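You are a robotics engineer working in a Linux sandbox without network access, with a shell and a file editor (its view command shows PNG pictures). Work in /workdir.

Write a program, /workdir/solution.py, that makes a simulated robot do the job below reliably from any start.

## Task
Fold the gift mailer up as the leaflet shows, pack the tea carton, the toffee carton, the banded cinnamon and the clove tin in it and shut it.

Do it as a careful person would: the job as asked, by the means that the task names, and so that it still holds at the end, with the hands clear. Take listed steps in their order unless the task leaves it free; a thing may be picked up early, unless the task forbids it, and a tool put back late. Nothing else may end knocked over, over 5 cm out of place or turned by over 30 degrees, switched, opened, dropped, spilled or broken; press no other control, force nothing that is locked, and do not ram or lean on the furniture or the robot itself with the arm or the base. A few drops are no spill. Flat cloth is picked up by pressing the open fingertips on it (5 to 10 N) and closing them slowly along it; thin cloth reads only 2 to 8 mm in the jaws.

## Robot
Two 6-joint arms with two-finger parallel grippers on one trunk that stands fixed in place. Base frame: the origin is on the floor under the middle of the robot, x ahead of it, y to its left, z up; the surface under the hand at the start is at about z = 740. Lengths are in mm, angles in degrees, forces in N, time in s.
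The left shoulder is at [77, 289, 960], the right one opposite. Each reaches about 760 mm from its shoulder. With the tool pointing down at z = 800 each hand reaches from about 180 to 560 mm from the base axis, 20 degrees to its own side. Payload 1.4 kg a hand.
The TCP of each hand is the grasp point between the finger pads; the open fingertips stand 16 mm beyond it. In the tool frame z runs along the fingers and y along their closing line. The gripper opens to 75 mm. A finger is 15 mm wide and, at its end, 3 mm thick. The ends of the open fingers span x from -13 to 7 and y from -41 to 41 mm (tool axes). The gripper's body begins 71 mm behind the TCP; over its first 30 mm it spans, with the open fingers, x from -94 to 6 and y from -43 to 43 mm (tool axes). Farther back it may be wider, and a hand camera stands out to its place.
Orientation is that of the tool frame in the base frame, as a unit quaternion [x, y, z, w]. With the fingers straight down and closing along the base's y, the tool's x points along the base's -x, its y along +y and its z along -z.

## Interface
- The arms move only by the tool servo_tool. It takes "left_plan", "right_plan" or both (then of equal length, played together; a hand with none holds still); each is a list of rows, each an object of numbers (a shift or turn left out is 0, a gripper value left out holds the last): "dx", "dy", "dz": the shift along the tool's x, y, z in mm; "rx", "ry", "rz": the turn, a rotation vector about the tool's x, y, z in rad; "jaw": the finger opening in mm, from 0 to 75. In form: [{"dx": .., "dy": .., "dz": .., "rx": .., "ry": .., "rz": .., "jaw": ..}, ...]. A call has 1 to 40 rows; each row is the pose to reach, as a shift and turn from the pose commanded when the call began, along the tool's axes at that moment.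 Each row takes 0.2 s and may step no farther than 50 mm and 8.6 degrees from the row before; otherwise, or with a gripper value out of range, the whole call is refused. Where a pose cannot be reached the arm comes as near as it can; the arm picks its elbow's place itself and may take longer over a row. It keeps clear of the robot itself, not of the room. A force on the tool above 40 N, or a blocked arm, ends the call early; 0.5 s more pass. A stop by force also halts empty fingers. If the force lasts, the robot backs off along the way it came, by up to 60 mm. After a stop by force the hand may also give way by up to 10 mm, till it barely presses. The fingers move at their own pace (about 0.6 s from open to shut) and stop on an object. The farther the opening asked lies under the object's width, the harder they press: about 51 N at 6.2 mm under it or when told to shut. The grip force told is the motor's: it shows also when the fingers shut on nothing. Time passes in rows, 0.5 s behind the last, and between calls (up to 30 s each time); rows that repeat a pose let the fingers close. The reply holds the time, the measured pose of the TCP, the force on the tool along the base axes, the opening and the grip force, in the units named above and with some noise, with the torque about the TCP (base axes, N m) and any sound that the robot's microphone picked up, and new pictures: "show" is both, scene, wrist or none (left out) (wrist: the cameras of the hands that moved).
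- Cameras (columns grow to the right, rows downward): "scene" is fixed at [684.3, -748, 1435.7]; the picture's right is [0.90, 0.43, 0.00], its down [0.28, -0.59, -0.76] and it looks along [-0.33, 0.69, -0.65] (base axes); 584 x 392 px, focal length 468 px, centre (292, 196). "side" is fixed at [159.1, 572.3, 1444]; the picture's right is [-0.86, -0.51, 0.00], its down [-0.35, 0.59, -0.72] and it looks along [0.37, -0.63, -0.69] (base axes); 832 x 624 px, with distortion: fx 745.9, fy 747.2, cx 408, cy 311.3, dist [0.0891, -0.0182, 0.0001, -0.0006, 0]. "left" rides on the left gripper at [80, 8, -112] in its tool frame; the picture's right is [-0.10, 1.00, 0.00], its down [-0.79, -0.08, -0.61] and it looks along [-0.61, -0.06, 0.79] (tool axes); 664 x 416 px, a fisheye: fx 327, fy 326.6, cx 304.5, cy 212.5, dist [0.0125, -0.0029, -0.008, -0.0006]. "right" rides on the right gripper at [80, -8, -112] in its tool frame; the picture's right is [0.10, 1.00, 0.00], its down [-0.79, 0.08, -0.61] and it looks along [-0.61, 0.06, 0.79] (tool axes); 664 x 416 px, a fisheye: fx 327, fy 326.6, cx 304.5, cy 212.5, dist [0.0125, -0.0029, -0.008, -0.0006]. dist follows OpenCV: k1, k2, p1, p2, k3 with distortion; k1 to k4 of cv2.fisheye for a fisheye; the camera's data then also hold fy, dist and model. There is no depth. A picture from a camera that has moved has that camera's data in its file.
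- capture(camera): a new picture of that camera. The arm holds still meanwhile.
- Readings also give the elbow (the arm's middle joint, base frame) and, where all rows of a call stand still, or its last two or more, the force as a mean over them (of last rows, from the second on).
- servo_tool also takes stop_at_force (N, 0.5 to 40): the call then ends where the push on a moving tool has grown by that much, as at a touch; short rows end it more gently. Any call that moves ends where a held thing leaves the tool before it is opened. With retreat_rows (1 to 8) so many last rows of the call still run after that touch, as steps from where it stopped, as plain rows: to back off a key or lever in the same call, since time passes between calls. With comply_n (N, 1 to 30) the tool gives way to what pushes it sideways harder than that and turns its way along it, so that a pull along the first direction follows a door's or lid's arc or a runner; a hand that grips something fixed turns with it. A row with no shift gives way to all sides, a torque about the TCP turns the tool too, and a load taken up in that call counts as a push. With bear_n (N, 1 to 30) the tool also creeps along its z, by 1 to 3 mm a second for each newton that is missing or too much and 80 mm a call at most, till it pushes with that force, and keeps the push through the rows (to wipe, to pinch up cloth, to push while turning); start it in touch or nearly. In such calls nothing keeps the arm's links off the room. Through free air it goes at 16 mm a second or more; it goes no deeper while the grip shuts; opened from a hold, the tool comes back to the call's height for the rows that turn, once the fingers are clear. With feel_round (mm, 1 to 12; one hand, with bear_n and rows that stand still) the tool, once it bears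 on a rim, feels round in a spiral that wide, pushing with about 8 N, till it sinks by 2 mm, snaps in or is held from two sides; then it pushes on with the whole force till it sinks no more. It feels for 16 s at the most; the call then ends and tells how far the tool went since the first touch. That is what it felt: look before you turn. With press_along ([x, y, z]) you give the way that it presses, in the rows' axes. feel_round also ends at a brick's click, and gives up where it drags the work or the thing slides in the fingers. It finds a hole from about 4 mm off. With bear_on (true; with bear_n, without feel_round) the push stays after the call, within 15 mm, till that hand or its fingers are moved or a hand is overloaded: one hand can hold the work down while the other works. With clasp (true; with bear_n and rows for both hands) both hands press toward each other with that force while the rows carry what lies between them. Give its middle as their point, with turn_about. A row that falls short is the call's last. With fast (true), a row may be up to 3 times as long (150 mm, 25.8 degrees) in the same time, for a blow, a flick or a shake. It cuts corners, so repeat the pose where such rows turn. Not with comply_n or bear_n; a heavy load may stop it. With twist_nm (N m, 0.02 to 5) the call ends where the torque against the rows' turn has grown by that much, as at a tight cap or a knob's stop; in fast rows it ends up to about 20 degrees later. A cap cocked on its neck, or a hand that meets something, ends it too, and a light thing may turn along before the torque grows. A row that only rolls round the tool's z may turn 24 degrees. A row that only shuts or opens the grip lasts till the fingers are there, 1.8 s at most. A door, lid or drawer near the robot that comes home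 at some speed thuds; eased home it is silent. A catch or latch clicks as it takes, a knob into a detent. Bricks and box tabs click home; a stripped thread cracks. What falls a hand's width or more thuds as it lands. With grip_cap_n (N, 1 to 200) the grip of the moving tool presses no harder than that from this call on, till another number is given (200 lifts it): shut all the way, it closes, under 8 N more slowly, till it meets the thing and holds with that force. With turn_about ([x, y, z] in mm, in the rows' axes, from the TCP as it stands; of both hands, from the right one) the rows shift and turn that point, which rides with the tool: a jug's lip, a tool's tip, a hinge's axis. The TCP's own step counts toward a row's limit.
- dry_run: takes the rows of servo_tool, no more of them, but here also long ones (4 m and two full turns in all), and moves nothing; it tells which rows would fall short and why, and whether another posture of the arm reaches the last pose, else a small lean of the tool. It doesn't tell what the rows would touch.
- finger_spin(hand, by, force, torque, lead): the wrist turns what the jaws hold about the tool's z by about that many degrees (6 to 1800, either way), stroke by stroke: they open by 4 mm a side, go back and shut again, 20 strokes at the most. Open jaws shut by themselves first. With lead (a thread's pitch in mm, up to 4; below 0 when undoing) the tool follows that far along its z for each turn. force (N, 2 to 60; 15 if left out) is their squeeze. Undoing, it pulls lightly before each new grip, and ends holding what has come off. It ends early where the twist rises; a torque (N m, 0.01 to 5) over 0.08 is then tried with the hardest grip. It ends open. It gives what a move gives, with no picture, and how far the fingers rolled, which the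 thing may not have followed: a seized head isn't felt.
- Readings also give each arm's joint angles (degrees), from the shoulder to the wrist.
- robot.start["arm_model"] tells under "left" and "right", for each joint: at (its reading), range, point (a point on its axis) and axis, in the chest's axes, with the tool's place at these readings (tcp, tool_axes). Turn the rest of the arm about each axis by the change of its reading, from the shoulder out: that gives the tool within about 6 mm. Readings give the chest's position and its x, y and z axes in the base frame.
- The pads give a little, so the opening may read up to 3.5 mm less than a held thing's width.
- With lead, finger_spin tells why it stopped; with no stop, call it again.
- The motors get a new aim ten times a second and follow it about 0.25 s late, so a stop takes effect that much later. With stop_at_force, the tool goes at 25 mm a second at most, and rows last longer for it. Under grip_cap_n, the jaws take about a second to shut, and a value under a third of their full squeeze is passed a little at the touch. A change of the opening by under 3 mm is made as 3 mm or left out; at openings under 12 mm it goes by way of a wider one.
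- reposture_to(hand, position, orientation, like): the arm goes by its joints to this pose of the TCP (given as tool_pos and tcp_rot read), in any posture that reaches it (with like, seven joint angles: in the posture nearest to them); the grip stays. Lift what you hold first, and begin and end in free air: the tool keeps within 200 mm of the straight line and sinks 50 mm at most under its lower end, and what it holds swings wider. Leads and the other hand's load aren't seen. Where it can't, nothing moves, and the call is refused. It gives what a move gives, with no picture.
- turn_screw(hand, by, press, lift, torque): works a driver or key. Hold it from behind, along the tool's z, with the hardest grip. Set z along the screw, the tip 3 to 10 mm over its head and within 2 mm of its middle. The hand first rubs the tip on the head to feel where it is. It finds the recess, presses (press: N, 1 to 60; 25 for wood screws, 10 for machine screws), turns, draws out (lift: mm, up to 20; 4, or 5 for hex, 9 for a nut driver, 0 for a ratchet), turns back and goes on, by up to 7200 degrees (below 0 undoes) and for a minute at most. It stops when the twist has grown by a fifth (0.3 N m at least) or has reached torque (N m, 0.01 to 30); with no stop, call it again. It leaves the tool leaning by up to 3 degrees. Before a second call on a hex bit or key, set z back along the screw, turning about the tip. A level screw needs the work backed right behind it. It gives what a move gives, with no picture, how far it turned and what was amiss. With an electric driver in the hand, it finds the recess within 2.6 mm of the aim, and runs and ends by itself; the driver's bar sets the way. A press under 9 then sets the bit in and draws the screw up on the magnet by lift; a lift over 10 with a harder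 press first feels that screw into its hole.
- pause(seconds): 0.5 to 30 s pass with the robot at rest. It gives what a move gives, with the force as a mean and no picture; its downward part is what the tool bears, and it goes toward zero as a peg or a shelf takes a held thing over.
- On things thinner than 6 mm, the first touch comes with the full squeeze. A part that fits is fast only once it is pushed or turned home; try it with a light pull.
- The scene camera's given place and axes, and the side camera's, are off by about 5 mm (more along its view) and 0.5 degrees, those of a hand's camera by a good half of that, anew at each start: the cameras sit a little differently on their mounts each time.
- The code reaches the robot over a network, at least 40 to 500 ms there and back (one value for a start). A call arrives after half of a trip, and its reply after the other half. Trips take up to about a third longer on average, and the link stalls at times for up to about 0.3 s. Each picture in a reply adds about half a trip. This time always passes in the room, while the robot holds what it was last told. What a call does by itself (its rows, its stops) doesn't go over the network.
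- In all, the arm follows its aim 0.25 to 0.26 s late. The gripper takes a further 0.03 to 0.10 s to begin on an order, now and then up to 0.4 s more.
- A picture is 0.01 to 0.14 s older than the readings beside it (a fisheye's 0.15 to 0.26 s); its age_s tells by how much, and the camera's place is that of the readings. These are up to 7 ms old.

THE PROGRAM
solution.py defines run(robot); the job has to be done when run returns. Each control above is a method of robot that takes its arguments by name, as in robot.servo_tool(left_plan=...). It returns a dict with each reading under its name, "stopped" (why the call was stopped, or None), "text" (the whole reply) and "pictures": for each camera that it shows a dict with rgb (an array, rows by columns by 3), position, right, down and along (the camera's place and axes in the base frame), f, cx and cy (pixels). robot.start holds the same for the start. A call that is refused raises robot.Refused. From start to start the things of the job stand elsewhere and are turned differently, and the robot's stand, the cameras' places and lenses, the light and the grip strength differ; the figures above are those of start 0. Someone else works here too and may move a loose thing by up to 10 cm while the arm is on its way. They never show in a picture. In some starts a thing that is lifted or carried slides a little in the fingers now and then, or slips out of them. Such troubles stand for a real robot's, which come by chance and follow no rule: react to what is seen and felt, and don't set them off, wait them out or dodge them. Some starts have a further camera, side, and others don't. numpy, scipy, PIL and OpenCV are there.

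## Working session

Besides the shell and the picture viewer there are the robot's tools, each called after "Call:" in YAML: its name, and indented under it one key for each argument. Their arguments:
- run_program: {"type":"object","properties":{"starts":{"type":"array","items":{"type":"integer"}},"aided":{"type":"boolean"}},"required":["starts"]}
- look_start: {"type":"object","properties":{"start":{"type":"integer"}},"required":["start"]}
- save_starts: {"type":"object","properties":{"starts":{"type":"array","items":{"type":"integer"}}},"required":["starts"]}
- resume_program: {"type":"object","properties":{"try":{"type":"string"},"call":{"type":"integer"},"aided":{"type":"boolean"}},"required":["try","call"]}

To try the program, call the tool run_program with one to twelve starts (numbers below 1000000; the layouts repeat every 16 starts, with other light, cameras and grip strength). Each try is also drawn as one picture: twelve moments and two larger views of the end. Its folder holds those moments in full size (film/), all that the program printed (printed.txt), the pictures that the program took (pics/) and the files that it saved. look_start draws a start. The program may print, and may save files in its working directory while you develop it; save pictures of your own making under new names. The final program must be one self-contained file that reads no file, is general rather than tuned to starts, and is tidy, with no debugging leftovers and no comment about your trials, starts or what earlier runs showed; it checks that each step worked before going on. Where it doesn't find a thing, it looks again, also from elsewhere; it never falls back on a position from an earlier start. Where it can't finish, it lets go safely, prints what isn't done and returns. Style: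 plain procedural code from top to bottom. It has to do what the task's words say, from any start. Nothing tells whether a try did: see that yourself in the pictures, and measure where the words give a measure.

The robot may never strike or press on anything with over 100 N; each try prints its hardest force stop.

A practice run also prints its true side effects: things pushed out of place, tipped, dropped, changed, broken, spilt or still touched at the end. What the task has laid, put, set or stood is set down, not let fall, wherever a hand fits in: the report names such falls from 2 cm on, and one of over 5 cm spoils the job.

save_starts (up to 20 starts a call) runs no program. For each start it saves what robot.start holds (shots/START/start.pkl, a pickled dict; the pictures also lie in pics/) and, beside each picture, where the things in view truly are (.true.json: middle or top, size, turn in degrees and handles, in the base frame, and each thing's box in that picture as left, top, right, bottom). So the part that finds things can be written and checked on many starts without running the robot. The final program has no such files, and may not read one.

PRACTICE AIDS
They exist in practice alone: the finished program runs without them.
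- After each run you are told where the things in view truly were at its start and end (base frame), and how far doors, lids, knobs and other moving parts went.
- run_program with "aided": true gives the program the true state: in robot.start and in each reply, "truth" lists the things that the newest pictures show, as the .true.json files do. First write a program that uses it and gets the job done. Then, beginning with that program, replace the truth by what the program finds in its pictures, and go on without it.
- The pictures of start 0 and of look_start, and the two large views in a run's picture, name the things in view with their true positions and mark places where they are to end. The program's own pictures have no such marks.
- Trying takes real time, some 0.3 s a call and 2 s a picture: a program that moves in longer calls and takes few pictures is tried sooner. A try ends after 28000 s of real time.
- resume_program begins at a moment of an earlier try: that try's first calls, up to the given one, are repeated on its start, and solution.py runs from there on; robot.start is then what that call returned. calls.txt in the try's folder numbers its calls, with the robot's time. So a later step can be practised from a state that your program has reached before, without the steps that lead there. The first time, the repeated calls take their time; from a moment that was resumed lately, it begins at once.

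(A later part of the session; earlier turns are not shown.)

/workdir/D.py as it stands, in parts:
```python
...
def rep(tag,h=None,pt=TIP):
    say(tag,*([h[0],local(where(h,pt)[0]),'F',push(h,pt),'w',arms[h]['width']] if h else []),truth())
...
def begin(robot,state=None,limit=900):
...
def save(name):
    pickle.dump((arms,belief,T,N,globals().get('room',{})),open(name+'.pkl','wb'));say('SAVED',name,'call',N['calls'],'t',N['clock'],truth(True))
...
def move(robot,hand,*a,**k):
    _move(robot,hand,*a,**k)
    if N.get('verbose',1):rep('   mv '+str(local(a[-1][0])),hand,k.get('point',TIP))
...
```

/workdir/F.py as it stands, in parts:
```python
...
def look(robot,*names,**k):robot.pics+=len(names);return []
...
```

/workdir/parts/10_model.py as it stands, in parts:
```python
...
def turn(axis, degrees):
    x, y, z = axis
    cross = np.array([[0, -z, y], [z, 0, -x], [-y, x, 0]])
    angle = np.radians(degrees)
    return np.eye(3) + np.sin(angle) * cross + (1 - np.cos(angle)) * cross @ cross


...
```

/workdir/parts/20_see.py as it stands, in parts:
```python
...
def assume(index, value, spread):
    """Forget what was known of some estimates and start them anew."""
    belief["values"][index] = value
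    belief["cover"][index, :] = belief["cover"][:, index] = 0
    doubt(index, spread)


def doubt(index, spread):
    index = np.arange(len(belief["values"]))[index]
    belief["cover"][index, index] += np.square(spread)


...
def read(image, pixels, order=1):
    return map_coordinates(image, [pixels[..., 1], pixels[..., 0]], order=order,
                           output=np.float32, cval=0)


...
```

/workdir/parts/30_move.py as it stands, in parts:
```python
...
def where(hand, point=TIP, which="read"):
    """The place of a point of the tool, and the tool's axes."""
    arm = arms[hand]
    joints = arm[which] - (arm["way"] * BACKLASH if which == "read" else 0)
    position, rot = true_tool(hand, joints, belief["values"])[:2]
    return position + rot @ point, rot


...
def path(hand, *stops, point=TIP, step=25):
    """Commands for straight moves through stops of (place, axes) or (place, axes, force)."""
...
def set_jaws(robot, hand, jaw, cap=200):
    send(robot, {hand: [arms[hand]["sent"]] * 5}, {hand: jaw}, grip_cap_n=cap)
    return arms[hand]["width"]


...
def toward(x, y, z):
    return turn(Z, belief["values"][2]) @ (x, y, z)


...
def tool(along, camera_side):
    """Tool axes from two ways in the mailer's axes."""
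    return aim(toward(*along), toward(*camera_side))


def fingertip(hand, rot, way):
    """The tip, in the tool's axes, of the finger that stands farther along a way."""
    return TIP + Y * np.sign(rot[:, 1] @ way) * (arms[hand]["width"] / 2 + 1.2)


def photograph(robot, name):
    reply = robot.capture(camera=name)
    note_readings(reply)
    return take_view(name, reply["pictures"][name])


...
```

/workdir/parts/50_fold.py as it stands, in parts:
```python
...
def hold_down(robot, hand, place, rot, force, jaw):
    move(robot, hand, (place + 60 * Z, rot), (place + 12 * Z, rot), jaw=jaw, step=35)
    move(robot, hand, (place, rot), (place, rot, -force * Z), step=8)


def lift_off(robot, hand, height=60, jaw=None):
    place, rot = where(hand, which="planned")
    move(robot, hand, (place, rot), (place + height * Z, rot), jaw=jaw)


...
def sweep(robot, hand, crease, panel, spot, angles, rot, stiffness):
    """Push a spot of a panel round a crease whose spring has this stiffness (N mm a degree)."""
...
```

```bash
cd /workdir && cat parts/30_move.py parts/50_fold.py; cat D.py; cat F.py; cat /tmp/t2.py; cat solution.py
```

```text
# ------------------------------------------------------------------ moving
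# The joints are soft, so a push is made by commanding each joint as much
# beyond its place as its spring needs to give the torque.

STIFFNESS = np.radians([80, 80, 80, 10, 10, 10.0])
FRICTION = np.array([0.3, 0.85, 0.5, 0.55, 0.35, 0.45]) + BACKLASH
TIP = np.array([-1.5, 0, 16])
NO_FORCE = np.zeros(3)


class Trouble(Exception):
    """A step could not be done as planned."""


def note_readings(reply):
    for hand, arm in arms.items():
        if hand + "_joint angles" in reply:
            arm["read"] = np.delete(np.array(reply[hand + "_joint angles"], float), 2)
        if hand + "_grip_width" in reply:
            arm["width"] = reply[hand + "_grip_width"]


def rest_where_read(hand):
    arm = arms[hand]
    arm.update(sent=arm["read"], planned=arm["read"], way=np.zeros(6), force=NO_FORCE,
               torque=np.zeros(6))


def aim(along, camera_side):
    """Tool axes with the fingers along one way and the hand's camera toward another."""
    z = unit(along)
    x = unit(camera_side - z * dot(camera_side, z))
    return np.c_[x, np.cross(z, x), z]


def where(hand, point=TIP, which="read"):
    """The place of a point of the tool, and the tool's axes."""
    arm = arms[hand]
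    joints = arm[which] - (arm["way"] * BACKLASH if which == "read" else 0)
    position, rot = true_tool(hand, joints, belief["values"])[:2]
    return position + rot @ point, rot


def solve(hand, place, rot, point=TIP):
    """The joint readings that bring a point of the tool to a place, and the room left."""
    goal = position = place - rot @ point
    asked = rot
    for _ in range(3):
        got, got_rot = true_tool(hand, inverse(hand, position, asked)[0], belief["values"])[:2]
        position, asked = position + goal - got, rot @ got_rot.T @ asked
    return inverse(hand, position, asked)


def command(hand, joints, force=NO_FORCE, point=TIP):
    """What to send so that the arm rests at these joints and pushes with this force."""
    arm = arms[hand]
    position, rot, pivots, axes = forward(hand, joints)
    torque = np.cross(axes, position + rot @ point - pivots) @ force / 1000
    way = np.clip(arm["way"] + (joints - arm["planned"]) / 0.1, -1, 1)
    arm.update(planned=joints, way=way, force=force, torque=torque)
    return np.clip(joints + way * FRICTION + torque / STIFFNESS, JOINT_LOW + 0.5, JOINT_HIGH - 0.5)


def path(hand, *stops, point=TIP, step=25):
    """Commands for straight moves through stops of (place, axes) or (place, axes, force)."""
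    legs = []
    place, rot = where(hand, point, "planned")
    force = arms[hand]["force"]
    for stop in stops:
        goal, goal_rot, goal_force = (*stop, NO_FORCE)[:3]
        swing = Rotation.from_matrix(goal_rot @ rot.T).as_rotvec()
        count = 1 + int(max(np.linalg.norm(goal - place) / step, np.linalg.norm(swing) / 0.09,
                            np.linalg.norm(goal_force - force) / 2.5))
        for part in np.arange(1, count + 1) / count:
            joints, room = solve(hand, place + (goal - place) * part,
                                 Rotation.from_rotvec(swing * part).as_matrix() @ rot, point)
            if room < 0.5:
                raise Trouble(f"the {hand} hand cannot reach {np.round(goal)}")
            legs.append((joints, force + (goal_force - force) * part))
        place, rot, force = goal, goal_rot, goal_force
    return [command(hand, joints, force, point) for joints, force in legs]


def swing_path(hand, joints):
    """Commands that take the arm by its joints to another posture."""
    start = arms[hand]["planned"]
    count = 1 + int(np.abs(joints - start).max() / 6)
    return [command(hand, start + (joints - start) * part)
            for part in np.arange(1, count + 1) / count]


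def gap(hand, start, end):
    """The shift and turn between two commands, along the tool's axes at the first."""
    (a, a_rot), (b, b_rot) = forward(hand, start)[:2], forward(hand, end)[:2]
    return np.r_[a_rot.T @ (b - a), Rotation.from_matrix(a_rot.T @ b_rot).as_rotvec()]


def send(robot, plans, jaws=None, settle=1, **options):
    """Play each hand's commands together, in rows that are short enough."""
    count = max(len(plan) for plan in plans.values()) + settle
    rows = [{hand: arms[hand]["sent"] for hand in plans}]
    for number in range(count):
        last = rows[-1]
        row = {hand: plan[min(number, len(plan) - 1)] for hand, plan in plans.items()}
        gaps = np.array([gap(hand, last[hand], row[hand]) for hand in plans])
        parts = 1 + int(max(np.linalg.norm(gaps[:, :3], axis=1).max() / 42,
                            np.linalg.norm(gaps[:, 3:], axis=1).max() / 0.135))
        rows += [{hand: last[hand] + (row[hand] - last[hand]) * (part + 1) / parts
                  for hand in plans} for part in range(parts)]
    for first in range(1, len(rows), 40):
        calls = {}
        for hand in plans:
            arm = arms[hand]
            arm["jaw"] = (jaws or {}).get(hand, arm["jaw"])
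            calls[hand + "_plan"] = [
                dict(zip(("dx", "dy", "dz", "rx", "ry", "rz"),
                         gap(hand, arm["sent"], row[hand]).tolist()), jaw=float(arm["jaw"]))
                for row in rows[first:first + 40]]
            arm["sent"] = rows[first:first + 40][-1][hand]
        reply = robot.servo_tool(**calls, **options)
        note_readings(reply)
        if reply["stopped"] or "short" in reply["text"]:
            for hand in plans:
                rest_where_read(hand)
            raise Trouble(f"a move ended early ({reply['stopped'] or 'out of reach'})")


def move(robot, hand, *stops, point=TIP, step=25, jaw=None, **options):
    jaws = None if jaw is None else {hand: jaw}
    send(robot, {hand: path(hand, *stops, point=point, step=step)}, jaws, **options)


def set_jaws(robot, hand, jaw, cap=200):
    send(robot, {hand: [arms[hand]["sent"]] * 5}, {hand: jaw}, grip_cap_n=cap)
    return arms[hand]["width"]


def at(x, y, z):
    """A place in the mailer's axes, z counted from the table."""
    return np.r_[belief["values"][:2], TABLE] + toward(x, y, z)


def toward(x, y, z):
    return turn(Z, belief["values"][2]) @ (x, y, z)


def on(panel, point, crease=None, angle=0):
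    """Where a point of the flat blank is now, or would be with one crease at this angle."""
    values = belief["values"].copy()
    if crease:
        values[CREASE[crease]] = angle
    rots, shifts = panel_frames(values)
    return rots[NAMES.index(panel)] @ point + shifts[NAMES.index(panel)]


def tool(along, camera_side):
    """Tool axes from two ways in the mailer's axes."""
    return aim(toward(*along), toward(*camera_side))


def fingertip(hand, rot, way):
    """The tip, in the tool's axes, of the finger that stands farther along a way."""
    return TIP + Y * np.sign(rot[:, 1] @ way) * (arms[hand]["width"] / 2 + 1.2)


def photograph(robot, name):
    reply = robot.capture(camera=name)
    note_readings(reply)
    return take_view(name, reply["pictures"][name])


def look(robot, *names, reaches=(20, 12, 6, 4, 3, 3)):
    views = [photograph(robot, name) for name in names]
    for name in set(names) & set(SIDE):
        assume(PLAY[name], 0, JOINT_PLAY)
    fit_views(views, reaches)
    return views


# ----------------------------------------------------------------- folding

def hold_down(robot, hand, place, rot, force, jaw):
    move(robot, hand, (place + 60 * Z, rot), (place + 12 * Z, rot), jaw=jaw, step=35)
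    move(robot, hand, (place, rot), (place, rot, -force * Z), step=8)


def lift_off(robot, hand, height=60, jaw=None):
    place, rot = where(hand, which="planned")
    move(robot, hand, (place, rot), (place + height * Z, rot), jaw=jaw)


def peel(robot, hand, panel, edge, rot, angle):
    """Raise a flat panel: one finger bears behind its crease, the other rolls its edge up."""
    out = toward(*PANELS[panel][1])
    hinge = np.cross(out, Z)
    rot = turn(hinge, -2) @ rot
    move(robot, hand, (on(panel, edge) - 31.5 * out + 25 * Z, rot), jaw=75, step=35, settle=2)
    look(robot, hand)
    place = on(panel, edge) - 31.5 * out
    move(robot, hand, (place, rot), (place, rot, -12 * Z), step=10)
    point = fingertip(hand, rot, -out)
    place, rot = where(hand, point)
    move(robot, hand, (place, rot, -25 * Z), (place, turn(hinge, -1) @ rot, -25 * Z), point=point)
    width = set_jaws(robot, hand, 50, cap=10)
    point = fingertip(hand, rot, -out)
    place, rot = where(hand, point)
    stops = [(place, turn(hinge, part) @ rot, -25 * Z) for part in np.linspace(0, angle, 16)]
    move(robot, hand, *stops, point=point)
    place, rot = stops[-1][:2]
    move(robot, hand, (place, rot), point=point)
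    set_jaws(robot, hand, 75)
    move(robot, hand, (place + 15 * Z + 5 * out, rot), (place + 70 * Z, turn(hinge, -angle) @ rot),
         point=point)
    return width


def sweep(robot, hand, crease, panel, spot, angles, rot, stiffness):
    """Push a spot of a panel round a crease whose spring has this stiffness (N mm a degree)."""
    stops = []
    for angle in angles:
        place = on(panel, spot, crease, angle)
        way = on(panel, spot, crease, angle + 1) - place
        moment = stiffness * (angle - rest_after(angle))
        stops.append((place, rot, way * np.radians(moment) / dot(way, way)))
    move(robot, hand, *stops, step=12)


def rest_after(angle):
    """Where a crease springs back to from its farthest fold."""
    return 0.55 * angle - 4


def fold_front(robot):
    """Grip the front wall, tip the base up by it to crease the back wall, then overfold it."""
    hold_down(robot, "left", at(80, 60, CARD), tool((0.1, -0.5, -1), (-0.3, 1, 0)), 14, 0)
    hinge, axis = at(56.5, 0, CARD / 2), toward(0, 1, 0)
    upright = tool((0, 0.65, -1), (0, -1, 0))

    def grip(angle, tip=0, force=0):
        place = on("front", (-91, -40, 0), "front", angle)
        return (hinge + turn(axis, tip) @ (place - hinge), turn(axis, angle + tip - 90) @ upright,
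                -force * Z)

    place, rot, _ = grip(60)
    move(robot, "right", (place + toward(-22, 0, 50), rot), (place + toward(-22, 0, 0), rot),
         (place, rot), jaw=75, step=15)
    width = set_jaws(robot, "right", 0, cap=30)
    tips = [grip(60 - 0.4 * tip, tip) for tip in np.linspace(0, 80, 11)]
    move(robot, "right", *tips, *tips[:4:-1])
    lift_off(robot, "left", 130)
    move(robot, "right", *tips[4::-1])
    hold_down(robot, "left", at(0, 195, CARD), tool((0, -0.6, -1), (0, 1, 0)), 22, 75)
    move(robot, "right", *[grip(angle) for angle in np.linspace(60, 144, 12)])
    move(robot, "right", *[grip(angle) for angle in np.linspace(135, 75, 7)])
    set_jaws(robot, "right", 40)
    place, rot, _ = grip(75)
    move(robot, "right", (place - 50 * rot[:, 2] + 25 * Z, rot))
    return width


def fold_back(robot):
    rot = tool((0.25, 0.8, -0.55), (-1, 0, 0))
    spot, start = (180, -108, -6), 8
    place = on("right wing", spot, "back", start)
    move(robot, "right", (at(0, -230, 110), rot), (place + toward(0, -80, 60), rot),
         (place + toward(0, -70, 0), rot), jaw=0, step=35)
    sweep(robot, "right", "back", "right wing", spot, np.linspace(start, 143, 16), rot, 3.0)
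    sweep(robot, "right", "back", "right wing", spot, np.linspace(130, 62, 6), rot, 0)
    place = where("right", which="planned")[0]
    move(robot, "right", (place + toward(0, -80, 10), rot))
# dev harness: wraps the robot, logs, checks clearances, saves state
import glob,pickle,signal,time,os
for _f in sorted(glob.glob('/workdir/parts/[0-8]*.py')):exec(compile(open(_f).read(),_f,'exec'))
from scipy.ndimage import distance_transform_edt
from scipy.spatial import cKDTree
np.set_printoptions(precision=1,suppress=True,linewidth=200)
LOG=open('log.txt','w');T={};N={'calls':0,'pics':0,'clock':0}
def say(*a):print(*a,file=LOG,flush=True)
ALIAS={'front':'front wall','back':'back wall','tuck':'tuck flap','outer':'outer wall','top':'wall top','inner':'inner wall','wing':'lid wing'}
def tname(n):return 'gift mailer '+' '.join(n.split()[:-1]+[ALIAS.get(n.split()[-1],n.split()[-1])])
def short(n):return n if ' ' not in n else ''.join(w[0] for w in n.split())
def truth(est=False):
    if 'gift mailer' not in T:return 'est '+str(belief['values'][:3])+' '.join(f"{short(n)}={belief['values'][i]:.0f}" for n,i in CREASE.items() if abs(belief['values'][i])>1.5)
    m=T['gift mailer'];v=belief['values']
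    s=f"[{m['centre'][0]:.0f} {m['centre'][1]:.0f} {wrap(m['yaw']+90):.0f}"+(f" t{m['tilt']}" if m['tilt'] else '')+']'+(str(v[:3]) if est else '')
    for n,i in CREASE.items():
        t=T.get(tname(n))
        if t and (abs(t['now'])>1.5 or est and abs(v[i])>1.5):s+=f" {short(n)}={t['now']:.0f}"+('' if t['n']==N['calls'] else '?')+(f"/{v[i]:.0f}" if est else '')
    return s
def local(p):return turn(Z,-belief['values'][2])@(p-at(0,0,0))
def push(h,pt=TIP):
    a=arms[h];p,R,ps,ax=forward(h,a['read']);J=np.cross(ax,p+R@pt-ps)/1000;w=1/(FRICTION*STIFFNESS)
    return turn(Z,-belief['values'][2])@np.linalg.lstsq(J*w[:,None],(a['sent']-a['read']-.7*a['way']*FRICTION)*STIFFNESS*w,rcond=None)[0]
def rep(tag,h=None,pt=TIP):
    say(tag,*([h[0],local(where(h,pt)[0]),'F',push(h,pt),'w',arms[h]['width']] if h else []),truth())
DIST=[distance_transform_edt(BLANK[::2,::2]!=k).astype(np.float32) for k in range(len(NAMES))]
def cloud(h,q,jaw):
    P=[]
    for d in np.arange(0,88,7.):
        x0=np.interp(d,[0,56,66,87],[-8,-55,-85,-94]);t=np.interp(d,[0,25,76,87],[2.5,5,24,5])
        for x in np.linspace(x0,6,int((6-x0)/10)+2):
            P+=[(x,s*(jaw/2+y),16-d,0,d>20) for s in(1,-1) for y in(0,t)]
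    P+=[(x,y,z,0,2) for x in np.linspace(-94,6,9) for y in np.linspace(-43,43,8) for z in(-71,-101)]
    P+=[(-44,0,z,33,2) for z in(-110,-130,-150,-170)]+[(90,8*SIDE[h],-122,22,3)]+[(x,0,-135,7,3) for x in(0,20,40,60)]
    P=np.array(P,float);p,R,ps,ax,_=true_tool(h,q,belief['values']);W=np.c_[p+P[:,:3]@R.T,P[:,3:]]
    for a,b,r in((5,3,36),(3,2,32)):W=np.r_[W,[np.r_[ps[a]+(ps[b]-ps[a])*t,r,4] for t in np.linspace(0,1,5 if a==5 else 9)]]
    return W
PART=['tip','finger','body','cam','arm']
def clearance(h,q,jaw,values=None):
    W=cloud(h,q,jaw);W=W[W[:,4]>0];rots,sh=panel_frames(belief['values'] if values is None else values);out=[]
    for k,n in enumerate(NAMES):
        f=(W[:,:3]-sh[k])@rots[k];c=np.clip(np.round(f[:,:2]+300),0,599).astype(int)
        d=np.hypot(DIST[k][c[:,1],c[:,0]],f[:,2])-W[:,3]-1.4;i=d.argmin();out.append((d[i],PART[int(W[i,4])],n))
    d=W[:,2]-W[:,3]-TABLE;i=d.argmin();out.append((d[i],PART[int(W[i,4])],'table'))
    d=np.hypot(np.maximum(W[:,0]-130,0),np.maximum(np.abs(W[:,2]-878)-15,0))-W[:,3];i=d.argmin();out.append((d[i],PART[int(W[i,4])],'plate'))
    return out
def apart(ql,qr):
    a,b=cloud('left',ql,arms['left']['jaw']),cloud('right',qr,arms['right']['jaw'])
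    return (np.linalg.norm(a[:,None,:3]-b[None,:,:3],axis=2)-a[:,None,3]-b[None,:,3]).min()
class Wrap:
    def __init__(s,r):s.r=r;s.start=r.start;s.Refused=r.Refused;s.note(r.start)
    def note(s,r):
        N['clock']=r.get('clock',N['clock'])
        for t in r.get('truth',[]):T[t['name']]=dict(t,n=N['calls'])
        return r
    def __getattr__(s,k):
        def f(**kw):
            r=getattr(s.r,k)(**kw);N['calls']+=1
            if r['stopped'] or 'short' in r['text']:say('!!',k,r['stopped'],' | '.join(l for l in r['text'].split('\n') if not l.startswith(('left_','right_','chest','clock')))[:500])
            return s.note(r)
        return f
def begin(robot,state=None,limit=900):
    signal.alarm(limit)
    if state:
        st=pickle.load(open(state if state[0]=='/' else glob.glob(f'/workdir/runs/{state}.pkl')[0],'rb'))
        arms.update(st[0]);belief.update(st[1]);T.update(st[2]);N.update(st[3])
        if len(st)>4 and 'room' in globals():room.update(st[4])
    robot=Wrap(robot)
    if not state:
        start_belief()
        for h in SIDE:arms[h]=dict(jaw=75.)
        note_readings(robot.start)
        for h in SIDE:rest_where_read(h)
    return robot
def save(name):
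    pickle.dump((arms,belief,T,N,globals().get('room',{})),open(name+'.pkl','wb'));say('SAVED',name,'call',N['calls'],'t',N['clock'],truth(True))
def overlay(view,reach=3):
    v=belief['values'];cam=true_camera(view,v);im=(255*(view['rgb'][...,::-1]/255.)**.8).astype(np.uint8).copy()
    pn,p,a,fr=visible_edges(v,cam[0])
    for q in project(view,cam,p):cv2.circle(im,tuple(np.int32(q*4+.5)),2,(0,0,255),-1,shift=2)
    pn,p,a,ms,ns,sc=match_edges(view,v,reach)
    for q,m in zip(project(view,cam,p),ms*sc):cv2.circle(im,tuple(np.int32(q*4+.5)),3,(0,255,0) if abs(m)<1.2 else (0,255,255),-1,shift=2)
    return im
_fit=fit_views
def fit_views(views,*a,**k):
    st=pickle.dumps((belief,arms,T));r=_fit(views,*a,**k)
    for v in views:
        if 'id' not in v:
            N['pics']+=1;v['id']=N['pics']
            pickle.dump(({k:w for k,w in v.items() if k not in('hue','light','card','table')},st),open(f"v{v['id']:03d}.pk",'wb'))
        cv2.imwrite(f"o{v['id']:03d}_{v['name']}.jpg",overlay(v))
    say('  fit',[f"{v['id']}{v['name'][:2]}" for v in views],r[0],round(r[1],2),truth(True));return r
def from_truth():
    m=T['gift mailer'];assume(PLACE,[*m['centre'][:2],wrap(m['yaw']+90)],np.array([3,3,1]))

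_move=move
def move(robot,hand,*a,**k):
    _move(robot,hand,*a,**k)
    if N.get('verbose',1):rep('   mv '+str(local(a[-1][0])),hand,k.get('point',TIP))
def jd(h):
    a=arms[h];say('      dq',h[0],np.round(a['sent']-a['read']-.7*a['way']*FRICTION,2),'tau',np.round(100*(a['sent']-a['read']-.7*a['way']*FRICTION)*STIFFNESS),'q',a['read'])
# offline kinematic stand-in for the robot: logs reach and clearances
import sys,os;sys.path.insert(0,'/workdir');os.chdir('/tmp')
import D
from D import *
D.LOG=sys.stdout
REC=[];N['verbose']=0
_cmd=D.command
def command(hand,joints,force=NO_FORCE,point=TIP):
    c=_cmd(hand,joints,force,point);PL[c.tobytes()]=joints;return c
PL={};D.command=command
def send(robot,plans,jaws=None,settle=1,**o):
    n=max(map(len,plans.values()))
    for i in range(n):
        for h,p in plans.items():
            a=arms[h];c=p[min(i,len(p)-1)];a['sent']=c;a['read']=PL.get(c.tobytes(),a['read']);a['jaw']=(jaws or {}).get(h,a['jaw']);a['width']=a['jaw'] if 'grip_cap_n' not in o or o['grip_cap_n']>100 else robot.width(h,a['jaw'])
        for h in plans:
            q=arms[h]['read'];r=np.minimum(q-JOINT_LOW,JOINT_HIGH-q);rs=np.minimum(arms[h]['sent']-JOINT_LOW,JOINT_HIGH-arms[h]['sent'])
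            REC.append((h,r.min(),r.argmin()+1,robot.clear and clearance(h,q,arms[h]['width']),robot.clear and min(apart(arms['left']['read'],arms['right']['read']),apart(arms['left']['sent'],arms['right']['sent']))))
    robot.rows+=n+settle;robot.calls+=1
D.send=send
def look(robot,*names,**k):robot.pics+=len(names);return []
D.look=look
class Fake:
    def __init__(s,x,y,yaw,clear=True,**cr):
        s.rows=s.calls=s.pics=0;s.clear=clear;start_belief();belief['values'][:3]=x,y,yaw;REC.clear()
        for n,a in cr.items():
            for k in CREASE:
                if short(k)==n:belief['values'][CREASE[k]]=a
        for h,g in SIDE.items():
            q=inverse(h,np.array([300,280*g,950.]),TOOL_DOWN)[0];arms[h]=dict(jaw=75.,width=75.,read=q);rest_where_read(h)
    def width(s,h,j):return 66 if j==50 else max(j,2.5)
def report(tag,skip=(),lim=12):
    for h in SIDE:
        R=[r for r in REC if r[0]==h]
        if not R:continue
        m=min(R,key=lambda r:r[1]);s=f'{tag} {h[0]} n={len(R)} room {m[1]:.0f}(J{m[2]})'
        if R[0][3]:
            s+=f' apart {min(r[4] for r in R):.0f}'
            for k in range(len(R[0][3])):
                i=min(range(len(R)),key=lambda i:R[i][3][k][0]);d,p,n=R[i][3][k]
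                if d<(35 if n=='plate' else lim) and short(n) not in skip:s+=f' | {short(n)} {p} {d:.0f}@{i}'
        print(s)
    REC.clear()

def cr(**k):
    for n,a in k.items():
        for c in CREASE:
            if short(c)==n:belief['values'][CREASE[c]]=a
import sys;sys.path.insert(0,'/workdir')
from F import *
for x in(375,400,425):
  try:
    r=Fake(x,0,0,front=20)
    fold_front(r);report(f'ff{x}',('front','rfe'));cr(front=73,back=25)
    fold_back(r);report('fb')
  except Trouble as e:print(e);report('err')
import sys; sys.path.insert(0,'/workdir')
from D import *
def run(robot):
    robot=begin(robot,'021_start4/b',limit=600)
    w=break_back_crease(robot);rep(('tipped',w),'right')
    doubt(PLACE,(8,8,3));assume(CREASE['front'],30,6);assume(CREASE['back'],22,10);look(robot,'right','scene');save('c')
    fold_front(robot);lift_off(robot,'left',100)
    doubt(PLACE,(8,8,3));assume(CREASE['front'],73,6);look(robot,'right','scene');save('d')
    fold_back(robot)
    doubt(PLACE,(8,8,3));assume(CREASE['back'],73,6);look(robot,'right','left','scene');save('e')
```

View /workdir/start0/pics/000_scene.png

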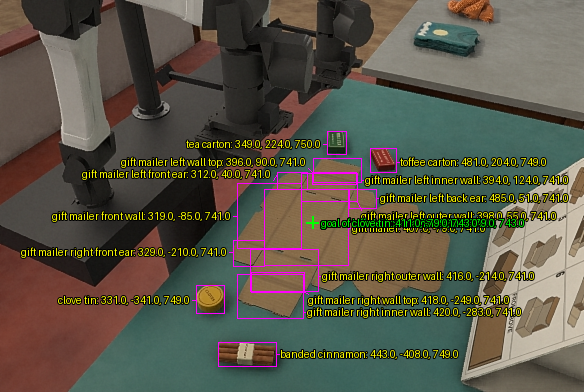

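```bash
cd /workdir && cat show.py last.sh; ls runs | tail -8; cat runs/028_start4/log.txt | tail -60; ls pics | head
```

```text
import sys,glob,cv2,numpy as np
# usage: show.py RUN(or -1) cols name...   names: pics ids or film ids (f03)
d=sorted(glob.glob('/workdir/runs/*'))[int(sys.argv[1])] if sys.argv[1][0]=='-' else glob.glob(f'/workdir/runs/{sys.argv[1]}*')[0]
cols=int(sys.argv[2]);fs=[]
allp=sorted(glob.glob(d+'/pics/*.png'))
for n in sys.argv[3:]:
    if n[0]=='f':fs+=sorted(glob.glob(d+f'/film/{n[1:]}*.png'))
    elif n[0]=='L':fs+=allp[-int(n[1:]):]
    elif n[0]=='D':fs+=sorted(glob.glob(d+f'/{n[1:]}*.jpg'))
    else:fs+=sorted(glob.glob(d+f'/pics/{n}*.png'))
W=min(664,1992//cols);H=W*416//664;ims=[]
for f in fs:
    im=cv2.imread(f);k=min(W/im.shape[1],H/im.shape[0]);im=cv2.resize(im,None,fx=k,fy=k,interpolation=cv2.INTER_AREA);im=(255*(im/255.)**.8).astype(np.uint8)
    c=np.zeros((H,W,3),np.uint8);c[:im.shape[0],:im.shape[1]]=im[:H,:W];cv2.putText(c,f.split('/')[-1][:-4],(3,14),0,.5,(0,255,255),1);ims.append(c)
while len(ims)%cols:ims.append(ims[0]*0)
cv2.imwrite('/tmp/g.png',np.vstack([np.hstack(ims[i:i+cols]) for i in range(0,len(ims),cols)]))
d=$(ls -d /workdir/runs/* | tail -1); echo $d; cat $d/log.txt | cut -c1-220 | tail -${1:-80}
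021_start4
022_start4
023_start4
024_start4
025_start4
026_start4
027_start4
028_start4
   mv [80.  60.  14.8] l [81.5 60.4 13.5] F [ 0.  -0.6 -1.1] w 0.0 [389 -13 3] front=16
   mv [80.  60.   2.8] l [79.8 62.1  7.9] F [  0.6  -1.5 -17.4] w 0.0 [389 -14 3] front=16
   mv [-73.8 -45.   31.3] r [-76.8 -47.8  27.3] F [ 0.5  0.5 -0.3] w 75.0 [389 -14 3] front=17
   mv [-38.8 -45.  104.2] r [-33.7 -49.3 106.4] F [-0.3  1.2 -1.3] w 2.7 [404 -14 5 t38] front=41 back=38 lo=2
   mv [ 80.   60.  132.8] l [ 80.7  61.  130.8] F [0.  0.  0.3] w 0.0 [404 -14 4 t38] front=42 back=38
   mv [-73.8 -45.   31.3] r [-69.3 -45.8  34.7] F [ 1.1  1.3 -3.7] w 2.7 [393 -13 3 t1] front=57 back=24
   mv [42.  10.  14.8] l [40.9 11.1 14.1] F [ 0.1 -0.2 -0.1] w 0.0 [393 -13 3 t1] front=57 back=24
   mv [42.  10.   2.8] l [38.8 13.4  8.4] F [  0.2  -1.3 -19.3] w 0.0 [393 -13 4 t1] front=57 back=24
   mv [-88.8 -45.   91.3] r [-88.5 -44.3  92.8] F [-0.2 -0.2  0.3] w 75.0 [393 -13 4] front=30 back=24
('tipped', 2.5) r [-88.5 -44.3  92.8] F [-0.2 -0.2  0.3] w 75.0 [393 -13 4] front=30 back=24
  fit ['9ri', '10sc'] 933 0.35 [393 -13 4][395.8 -14.    3.5] front=30/30 back=24/23
SAVED c call 36 t 76.0 [393 -13 4][395.8 -14.    3.5] front=30/30 back=24/23
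   mv [-111.2  -25.    70.9] r [-113.5  -25.5   68.4] F [ 0.   0.  -0.3] w 0.0 [393 -13 4] front=30 back=24
   mv [-111.2  -25.    20.9] r [-116.5  -25.9   17.4] F [ 1.3 -0.  -0.8] w 0.0 [393 -13 4] front=23 back=24
   mv [-20.3 -25.   29.3] r [-53.1 -33.5   9.3] F [ 7.7  0.5 -5.4] w 0.0 [399 -14 6] front=87 back=23
   mv [-79.8 -25.   40.7] r [-85.  -30.3  35.7] F [-0.2 -0.   2. ] w 0.0 [399 -14 6] front=54 back=22
   mv [-79.8 -25.  110.7] r [-80.2 -25.5 110.3] F [-1.8 -1.1  3.1] w 0.0 [399 -14 6] front=43 back=22
   mv [ 36.3  11.2 102.8] l [34.8 11.2 99.6] F [0.4 0.5 0.3] w 0.0 [404 -14 6 t23] front=43 back=22
  fit ['11ri', '12sc'] 281 0.4 [404 -14 6 t23][404.1 -19.2   5.5] front=43/73 back=22/23
SAVED d call 44 t 90.1 [404 -14 6 t23][404.1 -19.2   5.5] front=43/73 back=22/23
   mv [ -0.  195.   14.8] l [ -3.  196.7  13.7] F [-0.   0.2  0.8] w 75.0 [399 -14 6 t3] front=43 back=22?
   mv [ -0.  195.    2.8] l [ -7.9 200.3   2.7] F [  0.3  -0.9 -27.1] w 75.0 [399 -14 6] front=43 back=22?
   mv [ 174.2 -192.    16. ] r [ 174.4 -191.8   16.4] F [-0.1 -0.1 -0.2] w 0.0 [399 -14 6] front=43? back=22?
   mv [ -34.5 -122.    77.5] r [ -43.3 -123.2   70.7] F [-0.4 -0.1 -0.1] w 0.0 [399 -14 6] front=43? back=22?
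   mv [ 117.5 -122.   103.2] r [ 117.  -122.5  101.7] F [-0.1 -0.1  0.1] w 0.0 [399 -14 6] front=43? back=22?
   mv [ 117.5 -202.   113.2] r [ 116.9 -202.8  111.6] F [-0.6 -0.2  0.7] w 0.0 [399 -14 6] front=43? back=22?
  fit ['13ri', '14le', '15sc'] 1109 0.38 [399 -14 6][399.9 -13.5   5.4] front=43?/43 back=22?/23
SAVED e call 53 t 116.9 [399 -14 6][399.9 -13.5   5.4] front=43?/43 back=22?/23
```

```bash
cd /workdir && python - <<'E'
import json
d=json.load(open('shots/4/pics/000_scene.true.json')) if __import__('os').path.exists('shots/4/pics/000_scene.true.json') else None
import glob
print(glob.glob('shots/4/*'),glob.glob('shots/4/pics/*'))
for t in (d if isinstance(d,list) else d.get('things',d)):
    print(t)
E
```

```text
['shots/4/start.pkl', 'shots/4/pics'] ['shots/4/pics/000_scene.png', 'shots/4/pics/000_left.json', 'shots/4/pics/000_left.png', 'shots/4/pics/000_side.true.json', 'shots/4/pics/000_scene.json', 'shots/4/pics/000_scene.true.json', 'shots/4/pics/000_right.true.json', 'shots/4/pics/000_right.png', 'shots/4/pics/000_left.true.json', 'shots/4/pics/000_side.json', 'shots/4/pics/000_right.json', 'shots/4/pics/000_side.png']
{'name': 'gift mailer', 'centre': [456.0, -7.0, 741.0], 'size': [206.0, 113.0, 3.0], 'yaw': -88.0, 'tilt': 0, 'foot_top_z': [740.0, 743.0], 'box': [237, 172, 309, 230]}
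{'name': 'tea carton', 'centre': [565.0, 373.0, 750.0], 'size': [75.0, 45.0, 20.0], 'yaw': 68.0, 'tilt': 0, 'foot_top_z': [740.0, 760.0], 'box': [260, 110, 276, 128]}
{'name': 'gift mailer inside', 'top': [460.0, -7.0, 743.0], 'size': [162.0, 86.0], 'yaw': -88.0}
{'name': 'toffee carton', 'centre': [311.0, 275.0, 749.0], 'size': [70.0, 42.0, 18.0], 'yaw': 109.0, 'tilt': 0, 'foot_top_z': [740.0, 758.0], 'box': [178, 139, 204, 160]}
{'name': 'banded cinnamon', 'centre': [339.0, -291.0, 749.0], 'size': [90.0, 28.0, 19.0], 'yaw': 128.0, 'tilt': 0, 'foot_top_z': [740.0, 759.0], 'box': [235, 273, 280, 305]}
{'name': 'clove tin', 'centre': [448.0, -308.0, 749.0], 'size': [48.0, 48.0, 19.0], 'yaw': 89.0, 'tilt': 0, 'foot_top_z': [740.0, 759.0], 'box': [301, 270, 325, 293]}
{'name': 'gift mailer left front ear', 'centre': [364.0, 114.0, 741.0], 'handles': [[367.0, 134.0, 741.0]], 'moves': 'turns', 'axis': [1.0, 0.04, 0.0], 'pivot': [363.0, 89.0, 741.0], 'now': -0.0, 'shut_open': [90.0, 0.0], 'box': [212, 171, 236, 187]}
{'name': 'gift mailer left inner wall', 'centre': [447.0, 197.0, 741.0], 'handles': [[446.0, 220.0, 741.0]], 'moves': 'turns', 'axis': [1.0, 0.04, 0.0], 'pivot': [449.0, 166.0, 741.0], 'now': 0.0, 'shut_open': [90.0, 0.0], 'box': [228, 148, 268, 167]}
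{'name': 'gift mailer left wall top', 'centre': [449.0, 163.0, 741.0], 'moves': 'turns', 'axis': [1.0, 0.04, 0.0], 'pivot': [449.0, 159.0, 741.0], 'now': 0.0, 'shut_open': [90.0, 0.0], 'box': [230, 159, 269, 168]}
{'name': 'gift mailer right front ear', 'centre': [375.0, -135.0, 741.0], 'handles': [[379.0, -155.0, 741.0]], 'moves': 'turns', 'axis': [-1.0, -0.04, 0.0], 'pivot': [372.0, -110.0, 741.0], 'now': -0.0, 'shut_open': [90.0, 0.0], 'box': [237, 229, 269, 249]}
{'name': 'gift mailer left outer wall', 'centre': [450.0, 128.0, 741.0], 'moves': 'turns', 'axis': [1.0, 0.04, 0.0], 'pivot': [452.0, 96.0, 741.0], 'now': -0.0, 'shut_open': [90.0, 0.0], 'box': [229, 160, 278, 181]}
{'name': 'gift mailer front wall', 'centre': [368.0, -11.0, 741.0], 'moves': 'turns', 'axis': [-0.04, 1.0, 0.0], 'pivot': [399.0, -9.0, 741.0], 'now': 0.0, 'shut_open': [90.0, 0.0], 'box': [213, 182, 263, 236]}
{'name': 'gift mailer right outer wall', 'centre': [462.0, -142.0, 741.0], 'moves': 'turns', 'axis': [-1.0, -0.04, 0.0], 'pivot': [460.0, -110.0, 741.0], 'now': -0.0, 'shut_open': [90.0, 0.0], 'box': [264, 218, 321, 248]}
{'name': 'gift mailer right wall top', 'centre': [463.0, -176.0, 741.0], 'moves': 'turns', 'axis': [-1.0, -0.04, 0.0], 'pivot': [463.0, -173.0, 741.0], 'now': 0.0, 'shut_open': [90.0, 0.0], 'box': [274, 235, 320, 248]}
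{'name': 'gift mailer right inner wall', 'centre': [465.0, -211.0, 741.0], 'handles': [[466.0, -234.0, 741.0]], 'moves': 'turns', 'axis': [-1.0, -0.04, 0.0], 'pivot': [463.0, -180.0, 741.0], 'now': 0.0, 'shut_open': [90.0, 0.0], 'box': [275, 237, 331, 267]}
{'name': 'gift mailer left back ear', 'centre': [537.0, 122.0, 741.0], 'handles': [[532.0, 141.0, 741.0]], 'moves': 'turns', 'axis': [1.0, 0.04, 0.0], 'pivot': [540.0, 97.0, 741.0], 'now': 0.0, 'shut_open': [90.0, 0.0], 'box': [274, 159, 300, 172]}
```

```bash
cd /workdir
python - <<'E'
import re
s=open('/workdir/parts/50_fold.py').read()
a=s.index('def sweep(');
s=s[:a]+'''def sweep(robot, hand, crease, panel, spot, angles, rot, stiffness, point=TIP, **options):
    """Push a spot of a panel round a crease whose spring has this stiffness (N mm a degree)."""
    stops = []
    for angle in angles:
        place = on(panel, spot, crease, angle)
        way = on(panel, spot, crease, angle + 1) - place
        moment = stiffness * (angle - rest_after(angle))
        stops.append((place, rot, way * np.radians(moment) / dot(way, way)))
    move(robot, hand, *stops, step=12, point=point, **options)


def rest_after(angle):
    """Where a crease springs back to from its farthest fold."""
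    return 0.55 * angle - 4


def fold_front(robot):
    """Grip the front wall, tip the base up by it to crease the back wall, then overfold it."""
    hold_down(robot, "left", at(80, 60, CARD), tool((0.1, -0.5, -1), (-0.3, 1, 0)), 14, 0)
    hinge, axis = at(56.5, 0, CARD / 2), toward(0, 1, 0)
    upright = tool((0, 0.65, -1), (0, -1, 0))

    def grip(angle, tip=0):
        place = on("front", (-91, -40, 0), "front", angle)
        return hinge + turn(axis, tip) @ (place - hinge), turn(axis, angle + tip - 90) @ upright

    place, rot = grip(60)
    move(robot, "right", (place + toward(-22, 0, 50), rot), (place + toward(-22, 0, 0), rot),
         (place, rot), jaw=75, step=15)
    width = set_jaws(robot, "right", 0, cap=30)
    tips = [grip(60 - 0.45 * tip, tip) for tip in np.linspace(0, 75, 11)]
    move(robot, "right", *tips, *tips[:4:-1])
    lift_off(robot, "left", 130)
    move(robot, "right", *tips[4::-1])
    hold_down(robot, "left", at(0, 195, CARD), tool((0, -0.6, -1), (0, 1, 0)), 22, 75)
    move(robot, "right", *[grip(angle) for angle in np.linspace(60, 110, 8)])
    rot = grip(108)[1]
    set_jaws(robot, "right", 24)
    point, spot = fingertip("right", rot, toward(-1, 0, 0)), (-102, -40, -3)
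    sweep(robot, "right", "front", "front", spot, np.linspace(105, 138, 5), rot, 3.0, point)
    move(robot, "right", (on("front", spot, "front", 138), rot, toward(6, 0, -13)), point=point)
    sweep(robot, "right", "front", "front", spot, np.linspace(135, 65, 7), rot, 0, point)
    set_jaws(robot, "right", 60)
    lift_off(robot, "right", 70)
    return width


def fold_back(robot):
    rot = tool((0.25, 0.8, -0.55), (-1, 0, 0))
    spot, start = (180, -108, -6), 8
    place = on("right wing", spot, "back", start)
    move(robot, "right", (at(0, -230, 110), rot), (place + toward(0, -80, 60), rot),
         (place + toward(0, -70, 0), rot), jaw=0, step=35)
    for a in (start, 30, 55, 80, 105, 130):
        sweep(robot, "right", "back", "right wing", spot, np.linspace(a, a + 13, 3), rot, 3.0)
        photograph(robot, "scene")
    sweep(robot, "right", "back", "right wing", spot, np.linspace(130, 62, 6), rot, 0)
    place = where("right", which="planned")[0]
    move(robot, "right", (place + toward(0, -80, 10), rot))
'''
open('/workdir/parts/50_fold.py','w').write(s)
s=open('/workdir/F.py').read()
s=s.replace("D.look=look","D.look=look;D.photograph=lambda *a:None")
open('/workdir/F.py','w').write(s)
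E
python /tmp/t2.py
```

```text
ff375 l n=55 room 23(J4) apart 74
ff375 r n=106 room 19(J3) apart 52 | plate arm 34@24
fb r n=91 room 31(J3) apart 199 | rw finger -1@34
ff400 l n=55 room 23(J4) apart 73
ff400 r n=106 room 22(J3) apart 52
fb r n=91 room 31(J5) apart 199 | rw finger -1@34
ff425 l n=55 room 22(J4) apart 73
ff425 r n=106 room 18(J4) apart 52
fb r n=91 room 32(J5) apart 199 | rw finger -1@34
```

```bash
cd /workdir && cat > solution.py <<'E'
import sys; sys.path.insert(0,'/workdir')
from D import *
def run(robot):
    robot=begin(robot,'021_start4/b',limit=600)
    w=fold_front(robot);rep(('front',w),'right')
    doubt(PLACE,(8,8,3));assume(CREASE['front'],70,6);assume(CREASE['back'],22,10);look(robot,'right','scene');save('c')
    fold_back(robot)
    doubt(PLACE,(8,8,3));assume(CREASE['back'],73,6);look(robot,'right','left','scene');save('d')
E
```

```text
(no output)
```

Call:
resume_program:
  try: "021_start4"
  call: 23
  aided: true

```text
start 4: the program ran to its end; ended at 116 s after 36 calls; force stops 0; side effects: gift left inner is still touched; picture: runs/029_start4/film.png
truly, at the start (base frame, mm): gift mailer middle [456.0, -7.0, 741.0], turned -88.0 degrees; tea carton middle [565.0, 373.0, 750.0], turned 68.0 degrees; gift mailer inside top [460.0, -7.0, 743.0], turned -88.0 degrees; toffee carton middle [311.0, 275.0, 749.0], turned 109.0 degrees; banded cinnamon middle [339.0, -291.0, 749.0], turned 128.0 degrees; clove tin middle [448.0, -308.0, 749.0], turned 89.0 degrees; gift mailer left front ear middle [364.0, 114.0, 741.0], turned to -0.0 degrees (shut 90.0, open 0.0); gift mailer left inner wall middle [447.0, 197.0, 741.0], turned to 0.0 degrees (shut 90.0, open 0.0); gift mailer left wall top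 middle [449.0, 163.0, 741.0], turned to 0.0 degrees (shut 90.0, open 0.0); gift mailer right front ear middle [375.0, -135.0, 741.0], turned to -0.0 degrees (shut 90.0, open 0.0); gift mailer left outer wall middle [450.0, 128.0, 741.0], turned to -0.0 degrees (shut 90.0, open 0.0); gift mailer front wall middle [368.0, -11.0, 741.0], turned to 0.0 degrees (shut 90.0, open 0.0); gift mailer right outer wall middle [462.0, -142.0, 741.0], turned to -0.0 degrees (shut 90.0, open 0.0); gift mailer right wall top middle [463.0, -176.0, 741.0], turned to 0.0 degrees (shut 90.0, open 0.0); gift mailer right inner wall middle [465.0, -211.0, 741.0], turned to 0.0 degrees (shut 90.0, open 0.0); gift mailer left back ear middle [537.0, 122.0, 741.0], turned to 0.0 degrees (shut 90.0, open 0.0)
truly, at the end (base frame, mm): gift mailer middle [399.0, -13.0, 742.0], turned -85.0 degrees; tea carton middle [565.0, 373.0, 750.0], turned 68.0 degrees; gift mailer inside top [403.0, -13.0, 743.0], turned -85.0 degrees; toffee carton middle [311.0, 275.0, 749.0], turned 109.0 degrees; banded cinnamon middle [339.0, -291.0, 749.0], turned 128.0 degrees; clove tin middle [448.0, -308.0, 749.0], turned 89.0 degrees; gift mailer left inner wall middle [381.0, 190.0, 741.0], turned to 0.7 degrees (shut 90.0, open 0.0); gift mailer left wall top middle [384.0, 156.0, 741.0], turned to -0.5 degrees (shut 90.0, open 0.0); gift mailer left outer wall middle [387.0, 121.0, 742.0], turned to -0.3 degrees (shut 90.0, open 0.0); gift mailer left front ear middle [320.0, 105.0, 770.0], turned to -1.1 degrees (shut 90.0, open 0.0); gift mailer left back ear middle [472.0, 118.0, 753.0], turned to 0.2 degrees (shut 90.0, open 0.0); gift mailer right lid wing middle [574.0, -114.0, 787.0], turned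 to 1.1 degrees (shut 90.0, open 0.0); gift mailer right back ear middle [494.0, -131.0, 753.0], turned to 0.2 degrees (shut 90.0, open 0.0); gift mailer right inner wall middle [417.0, -217.0, 743.0], turned to -0.0 degrees (shut 90.0, open 0.0); gift mailer right wall top middle [414.0, -183.0, 742.0], turned to 0.6 degrees (shut 90.0, open 0.0); gift mailer right outer wall middle [411.0, -148.0, 742.0], turned to 0.4 degrees (shut 90.0, open 0.0)
truly, parts that move: gift mailer left front ear turns from 90 (shut) to 0 (open) degrees: -0 at the start, -2.8 to 0.1 on the way, -1.1 at the end; gift mailer left inner wall turns from 90 (shut) to 0 (open) degrees: 0 at the start, 0 to 3.4 on the way, 0.7 at the end; gift mailer left wall top turns from 90 (shut) to 0 (open) degrees: 0 at the start, -0.7 to 3.9 on the way, -0.5 at the end; gift mailer right front ear turns from 90 (shut) to 0 (open) degrees: -0 at the start, -2.8 to 0.1 on the way, -1.2 at the end; gift mailer left outer wall turns from 90 (shut) to 0 (open) degrees: -0 at the start, -5 to 3.1 on the way, -0.3 at the end; gift mailer front wall turns from 90 (shut) to 0 (open) degrees: 0 at the start, 0 to 137.6 on the way, 68.7 at the end; gift mailer right outer wall turns from 90 (shut) to 0 (open) degrees: -0 at the start, -0.5 to 1 on the way, 0.4 at the end; gift mailer right wall top turns from 90 (shut) to 0 (open) degrees: 0 at the start, 0 to 0.8 on the way, 0.6 at the end
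```

```bash
cd /workdir && ./last.sh 50; python show.py -1 3 L9
```

```text
/workdir/runs/029_start4
   mv [80.  60.  14.8] l [81.5 60.4 13.5] F [ 0.  -0.6 -1.1] w 0.0 [389 -13 3] front=16
   mv [80.  60.   2.8] l [80.3 62.8  7.9] F [  0.6  -1.5 -17.5] w 0.0 [389 -13 3] front=16
   mv [-73.8 -40.   31.3] r [-77.  -41.8  26.8] F [-0.3 -0.1  0.7] w 75.0 [389 -14 3] front=17
   mv [-38.8 -40.  104.2] r [-33.5 -41.6 106.3] F [-0.5  0.8 -0.5] w 2.4 [404 -14 4 t40] front=39 back=40 lo=3
   mv [ 80.   60.  132.8] l [ 80.3  59.9 130.2] F [0.1 0.1 0.2] w 0.0 [403 -14 4 t40] front=40 back=39
   mv [-73.8 -40.   31.3] r [-69.4 -39.5  34.5] F [ 0.1  1.2 -2. ] w 2.4 [392 -13 4 t2] front=56 back=24
   mv [ -0.  195.   14.8] l [ -3.2 198.3  13.6] F [ 0.1 -0.3 -0. ] w 75.0 [392 -13 4 t2] front=56 back=24
   mv [ -0.  195.    2.8] l [ -7.  200.4   3.3] F [  0.3  -1.4 -24.9] w 75.0 [392 -13 4] front=58 back=24 lo=-5 lt=2 li=3
   mv [-44.7 -40.   33.8] r [-43.2 -41.1  34. ] F [-0.3  0.3  0.9] w 2.4 [392 -13 4] front=108 back=24
   mv [-24.7 -40.   34.1] r [-31.  -43.4  34.8] F [ 3.8  0.7 -3. ] w 24.9 [399 -13 5] front=115 back=24
   mv [-24.7 -40.   34.1] r [-20.2 -44.3  26.5] F [  5.3   0.2 -11.8] w 25.1 [399 -13 5] front=138 back=24 lfe=-3 rfe=-3
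   mv [-78.4 -40.   41.4] r [-76.8 -38.5  42.6] F [-0.2  0.2 -1.2] w 24.4 [399 -13 5] front=69 back=24
   mv [-65.6 -40.  107.2] r [-65.1 -39.7 106.8] F [ 0.  -0.5  0.4] w 60.3 [399 -13 5] front=69 back=24
('front', 2.4) r [-65.1 -39.7 106.8] F [ 0.  -0.5  0.4] w 60.3 [399 -13 5] front=69 back=24
  fit ['9ri', '10sc'] 1006 0.43 [399 -13 5][398.3 -12.4   5.1] front=69/69 back=24/24
SAVED c call 41 t 89.5 [399 -13 5][398.3 -12.4   5.1] front=69/69 back=24/24
   mv [ 179.6 -178.    12.6] r [ 179.7 -178.3   11.9] F [ 0.6  0.6 -0.8] w 0.0 [399 -13 5] front=69? back=24?
   mv [ 174. -108.   40.] r [ 173.1 -109.7   36.7] F [ 0.   0.3 -0.2] w 0.0 [399 -13 5 t5] front=69? back=24 lo=2 lt=2 rw=2
   mv [ 150.9 -108.    81.2] r [ 150.4 -108.8   78. ] F [-0.2  0.1  0.2] w 0.0 [399 -11 5 t9] front=69? back=27 lo=2 lt=4 li=3 rw=3
   mv [ 108.4 -108.   113.6] r [ 105.  -108.1  110.7] F [-0.2  0.1  0.3] w 0.0 [399 -13 5] front=69? back=23
   mv [  56.1 -108.   125. ] r [  51.2 -108.   122.3] F [-0.3  0.2  0.1] w 0.0 [399 -13 5] front=69? back=23?
   mv [   3.9 -108.   113.3] r [  -2.2 -108.   108.7] F [-0.2  0.3 -0.4] w 0.0 [399 -13 5] front=69? back=23?
   mv [ -38.5 -108.    80.6] r [ -47.4 -107.2   74.7] F [-0.3 -0.6 -0.3] w 0.0 [399 -13 5] front=69 back=23?
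   mv [ 119.8 -108.   107.6] r [ 118.4 -107.4  108.3] F [-0.7 -0.8  0.2] w 0.0 [399 -13 5] front=69? back=23
   mv [ 119.8 -188.   117.6] r [ 120.6 -189.8  116.7] F [ 0.4  0.8 -0.1] w 0.0 [399 -13 5] front=69? back=23?
  fit ['11ri', '12le', '13sc'] 985 0.46 [399 -13 5][398.  -12.4   4.9] front=69?/69 back=23?/22
SAVED d call 59 t 115.8 [399 -13 5][398.  -12.4   4.9] front=69?/69 back=23?/22
```

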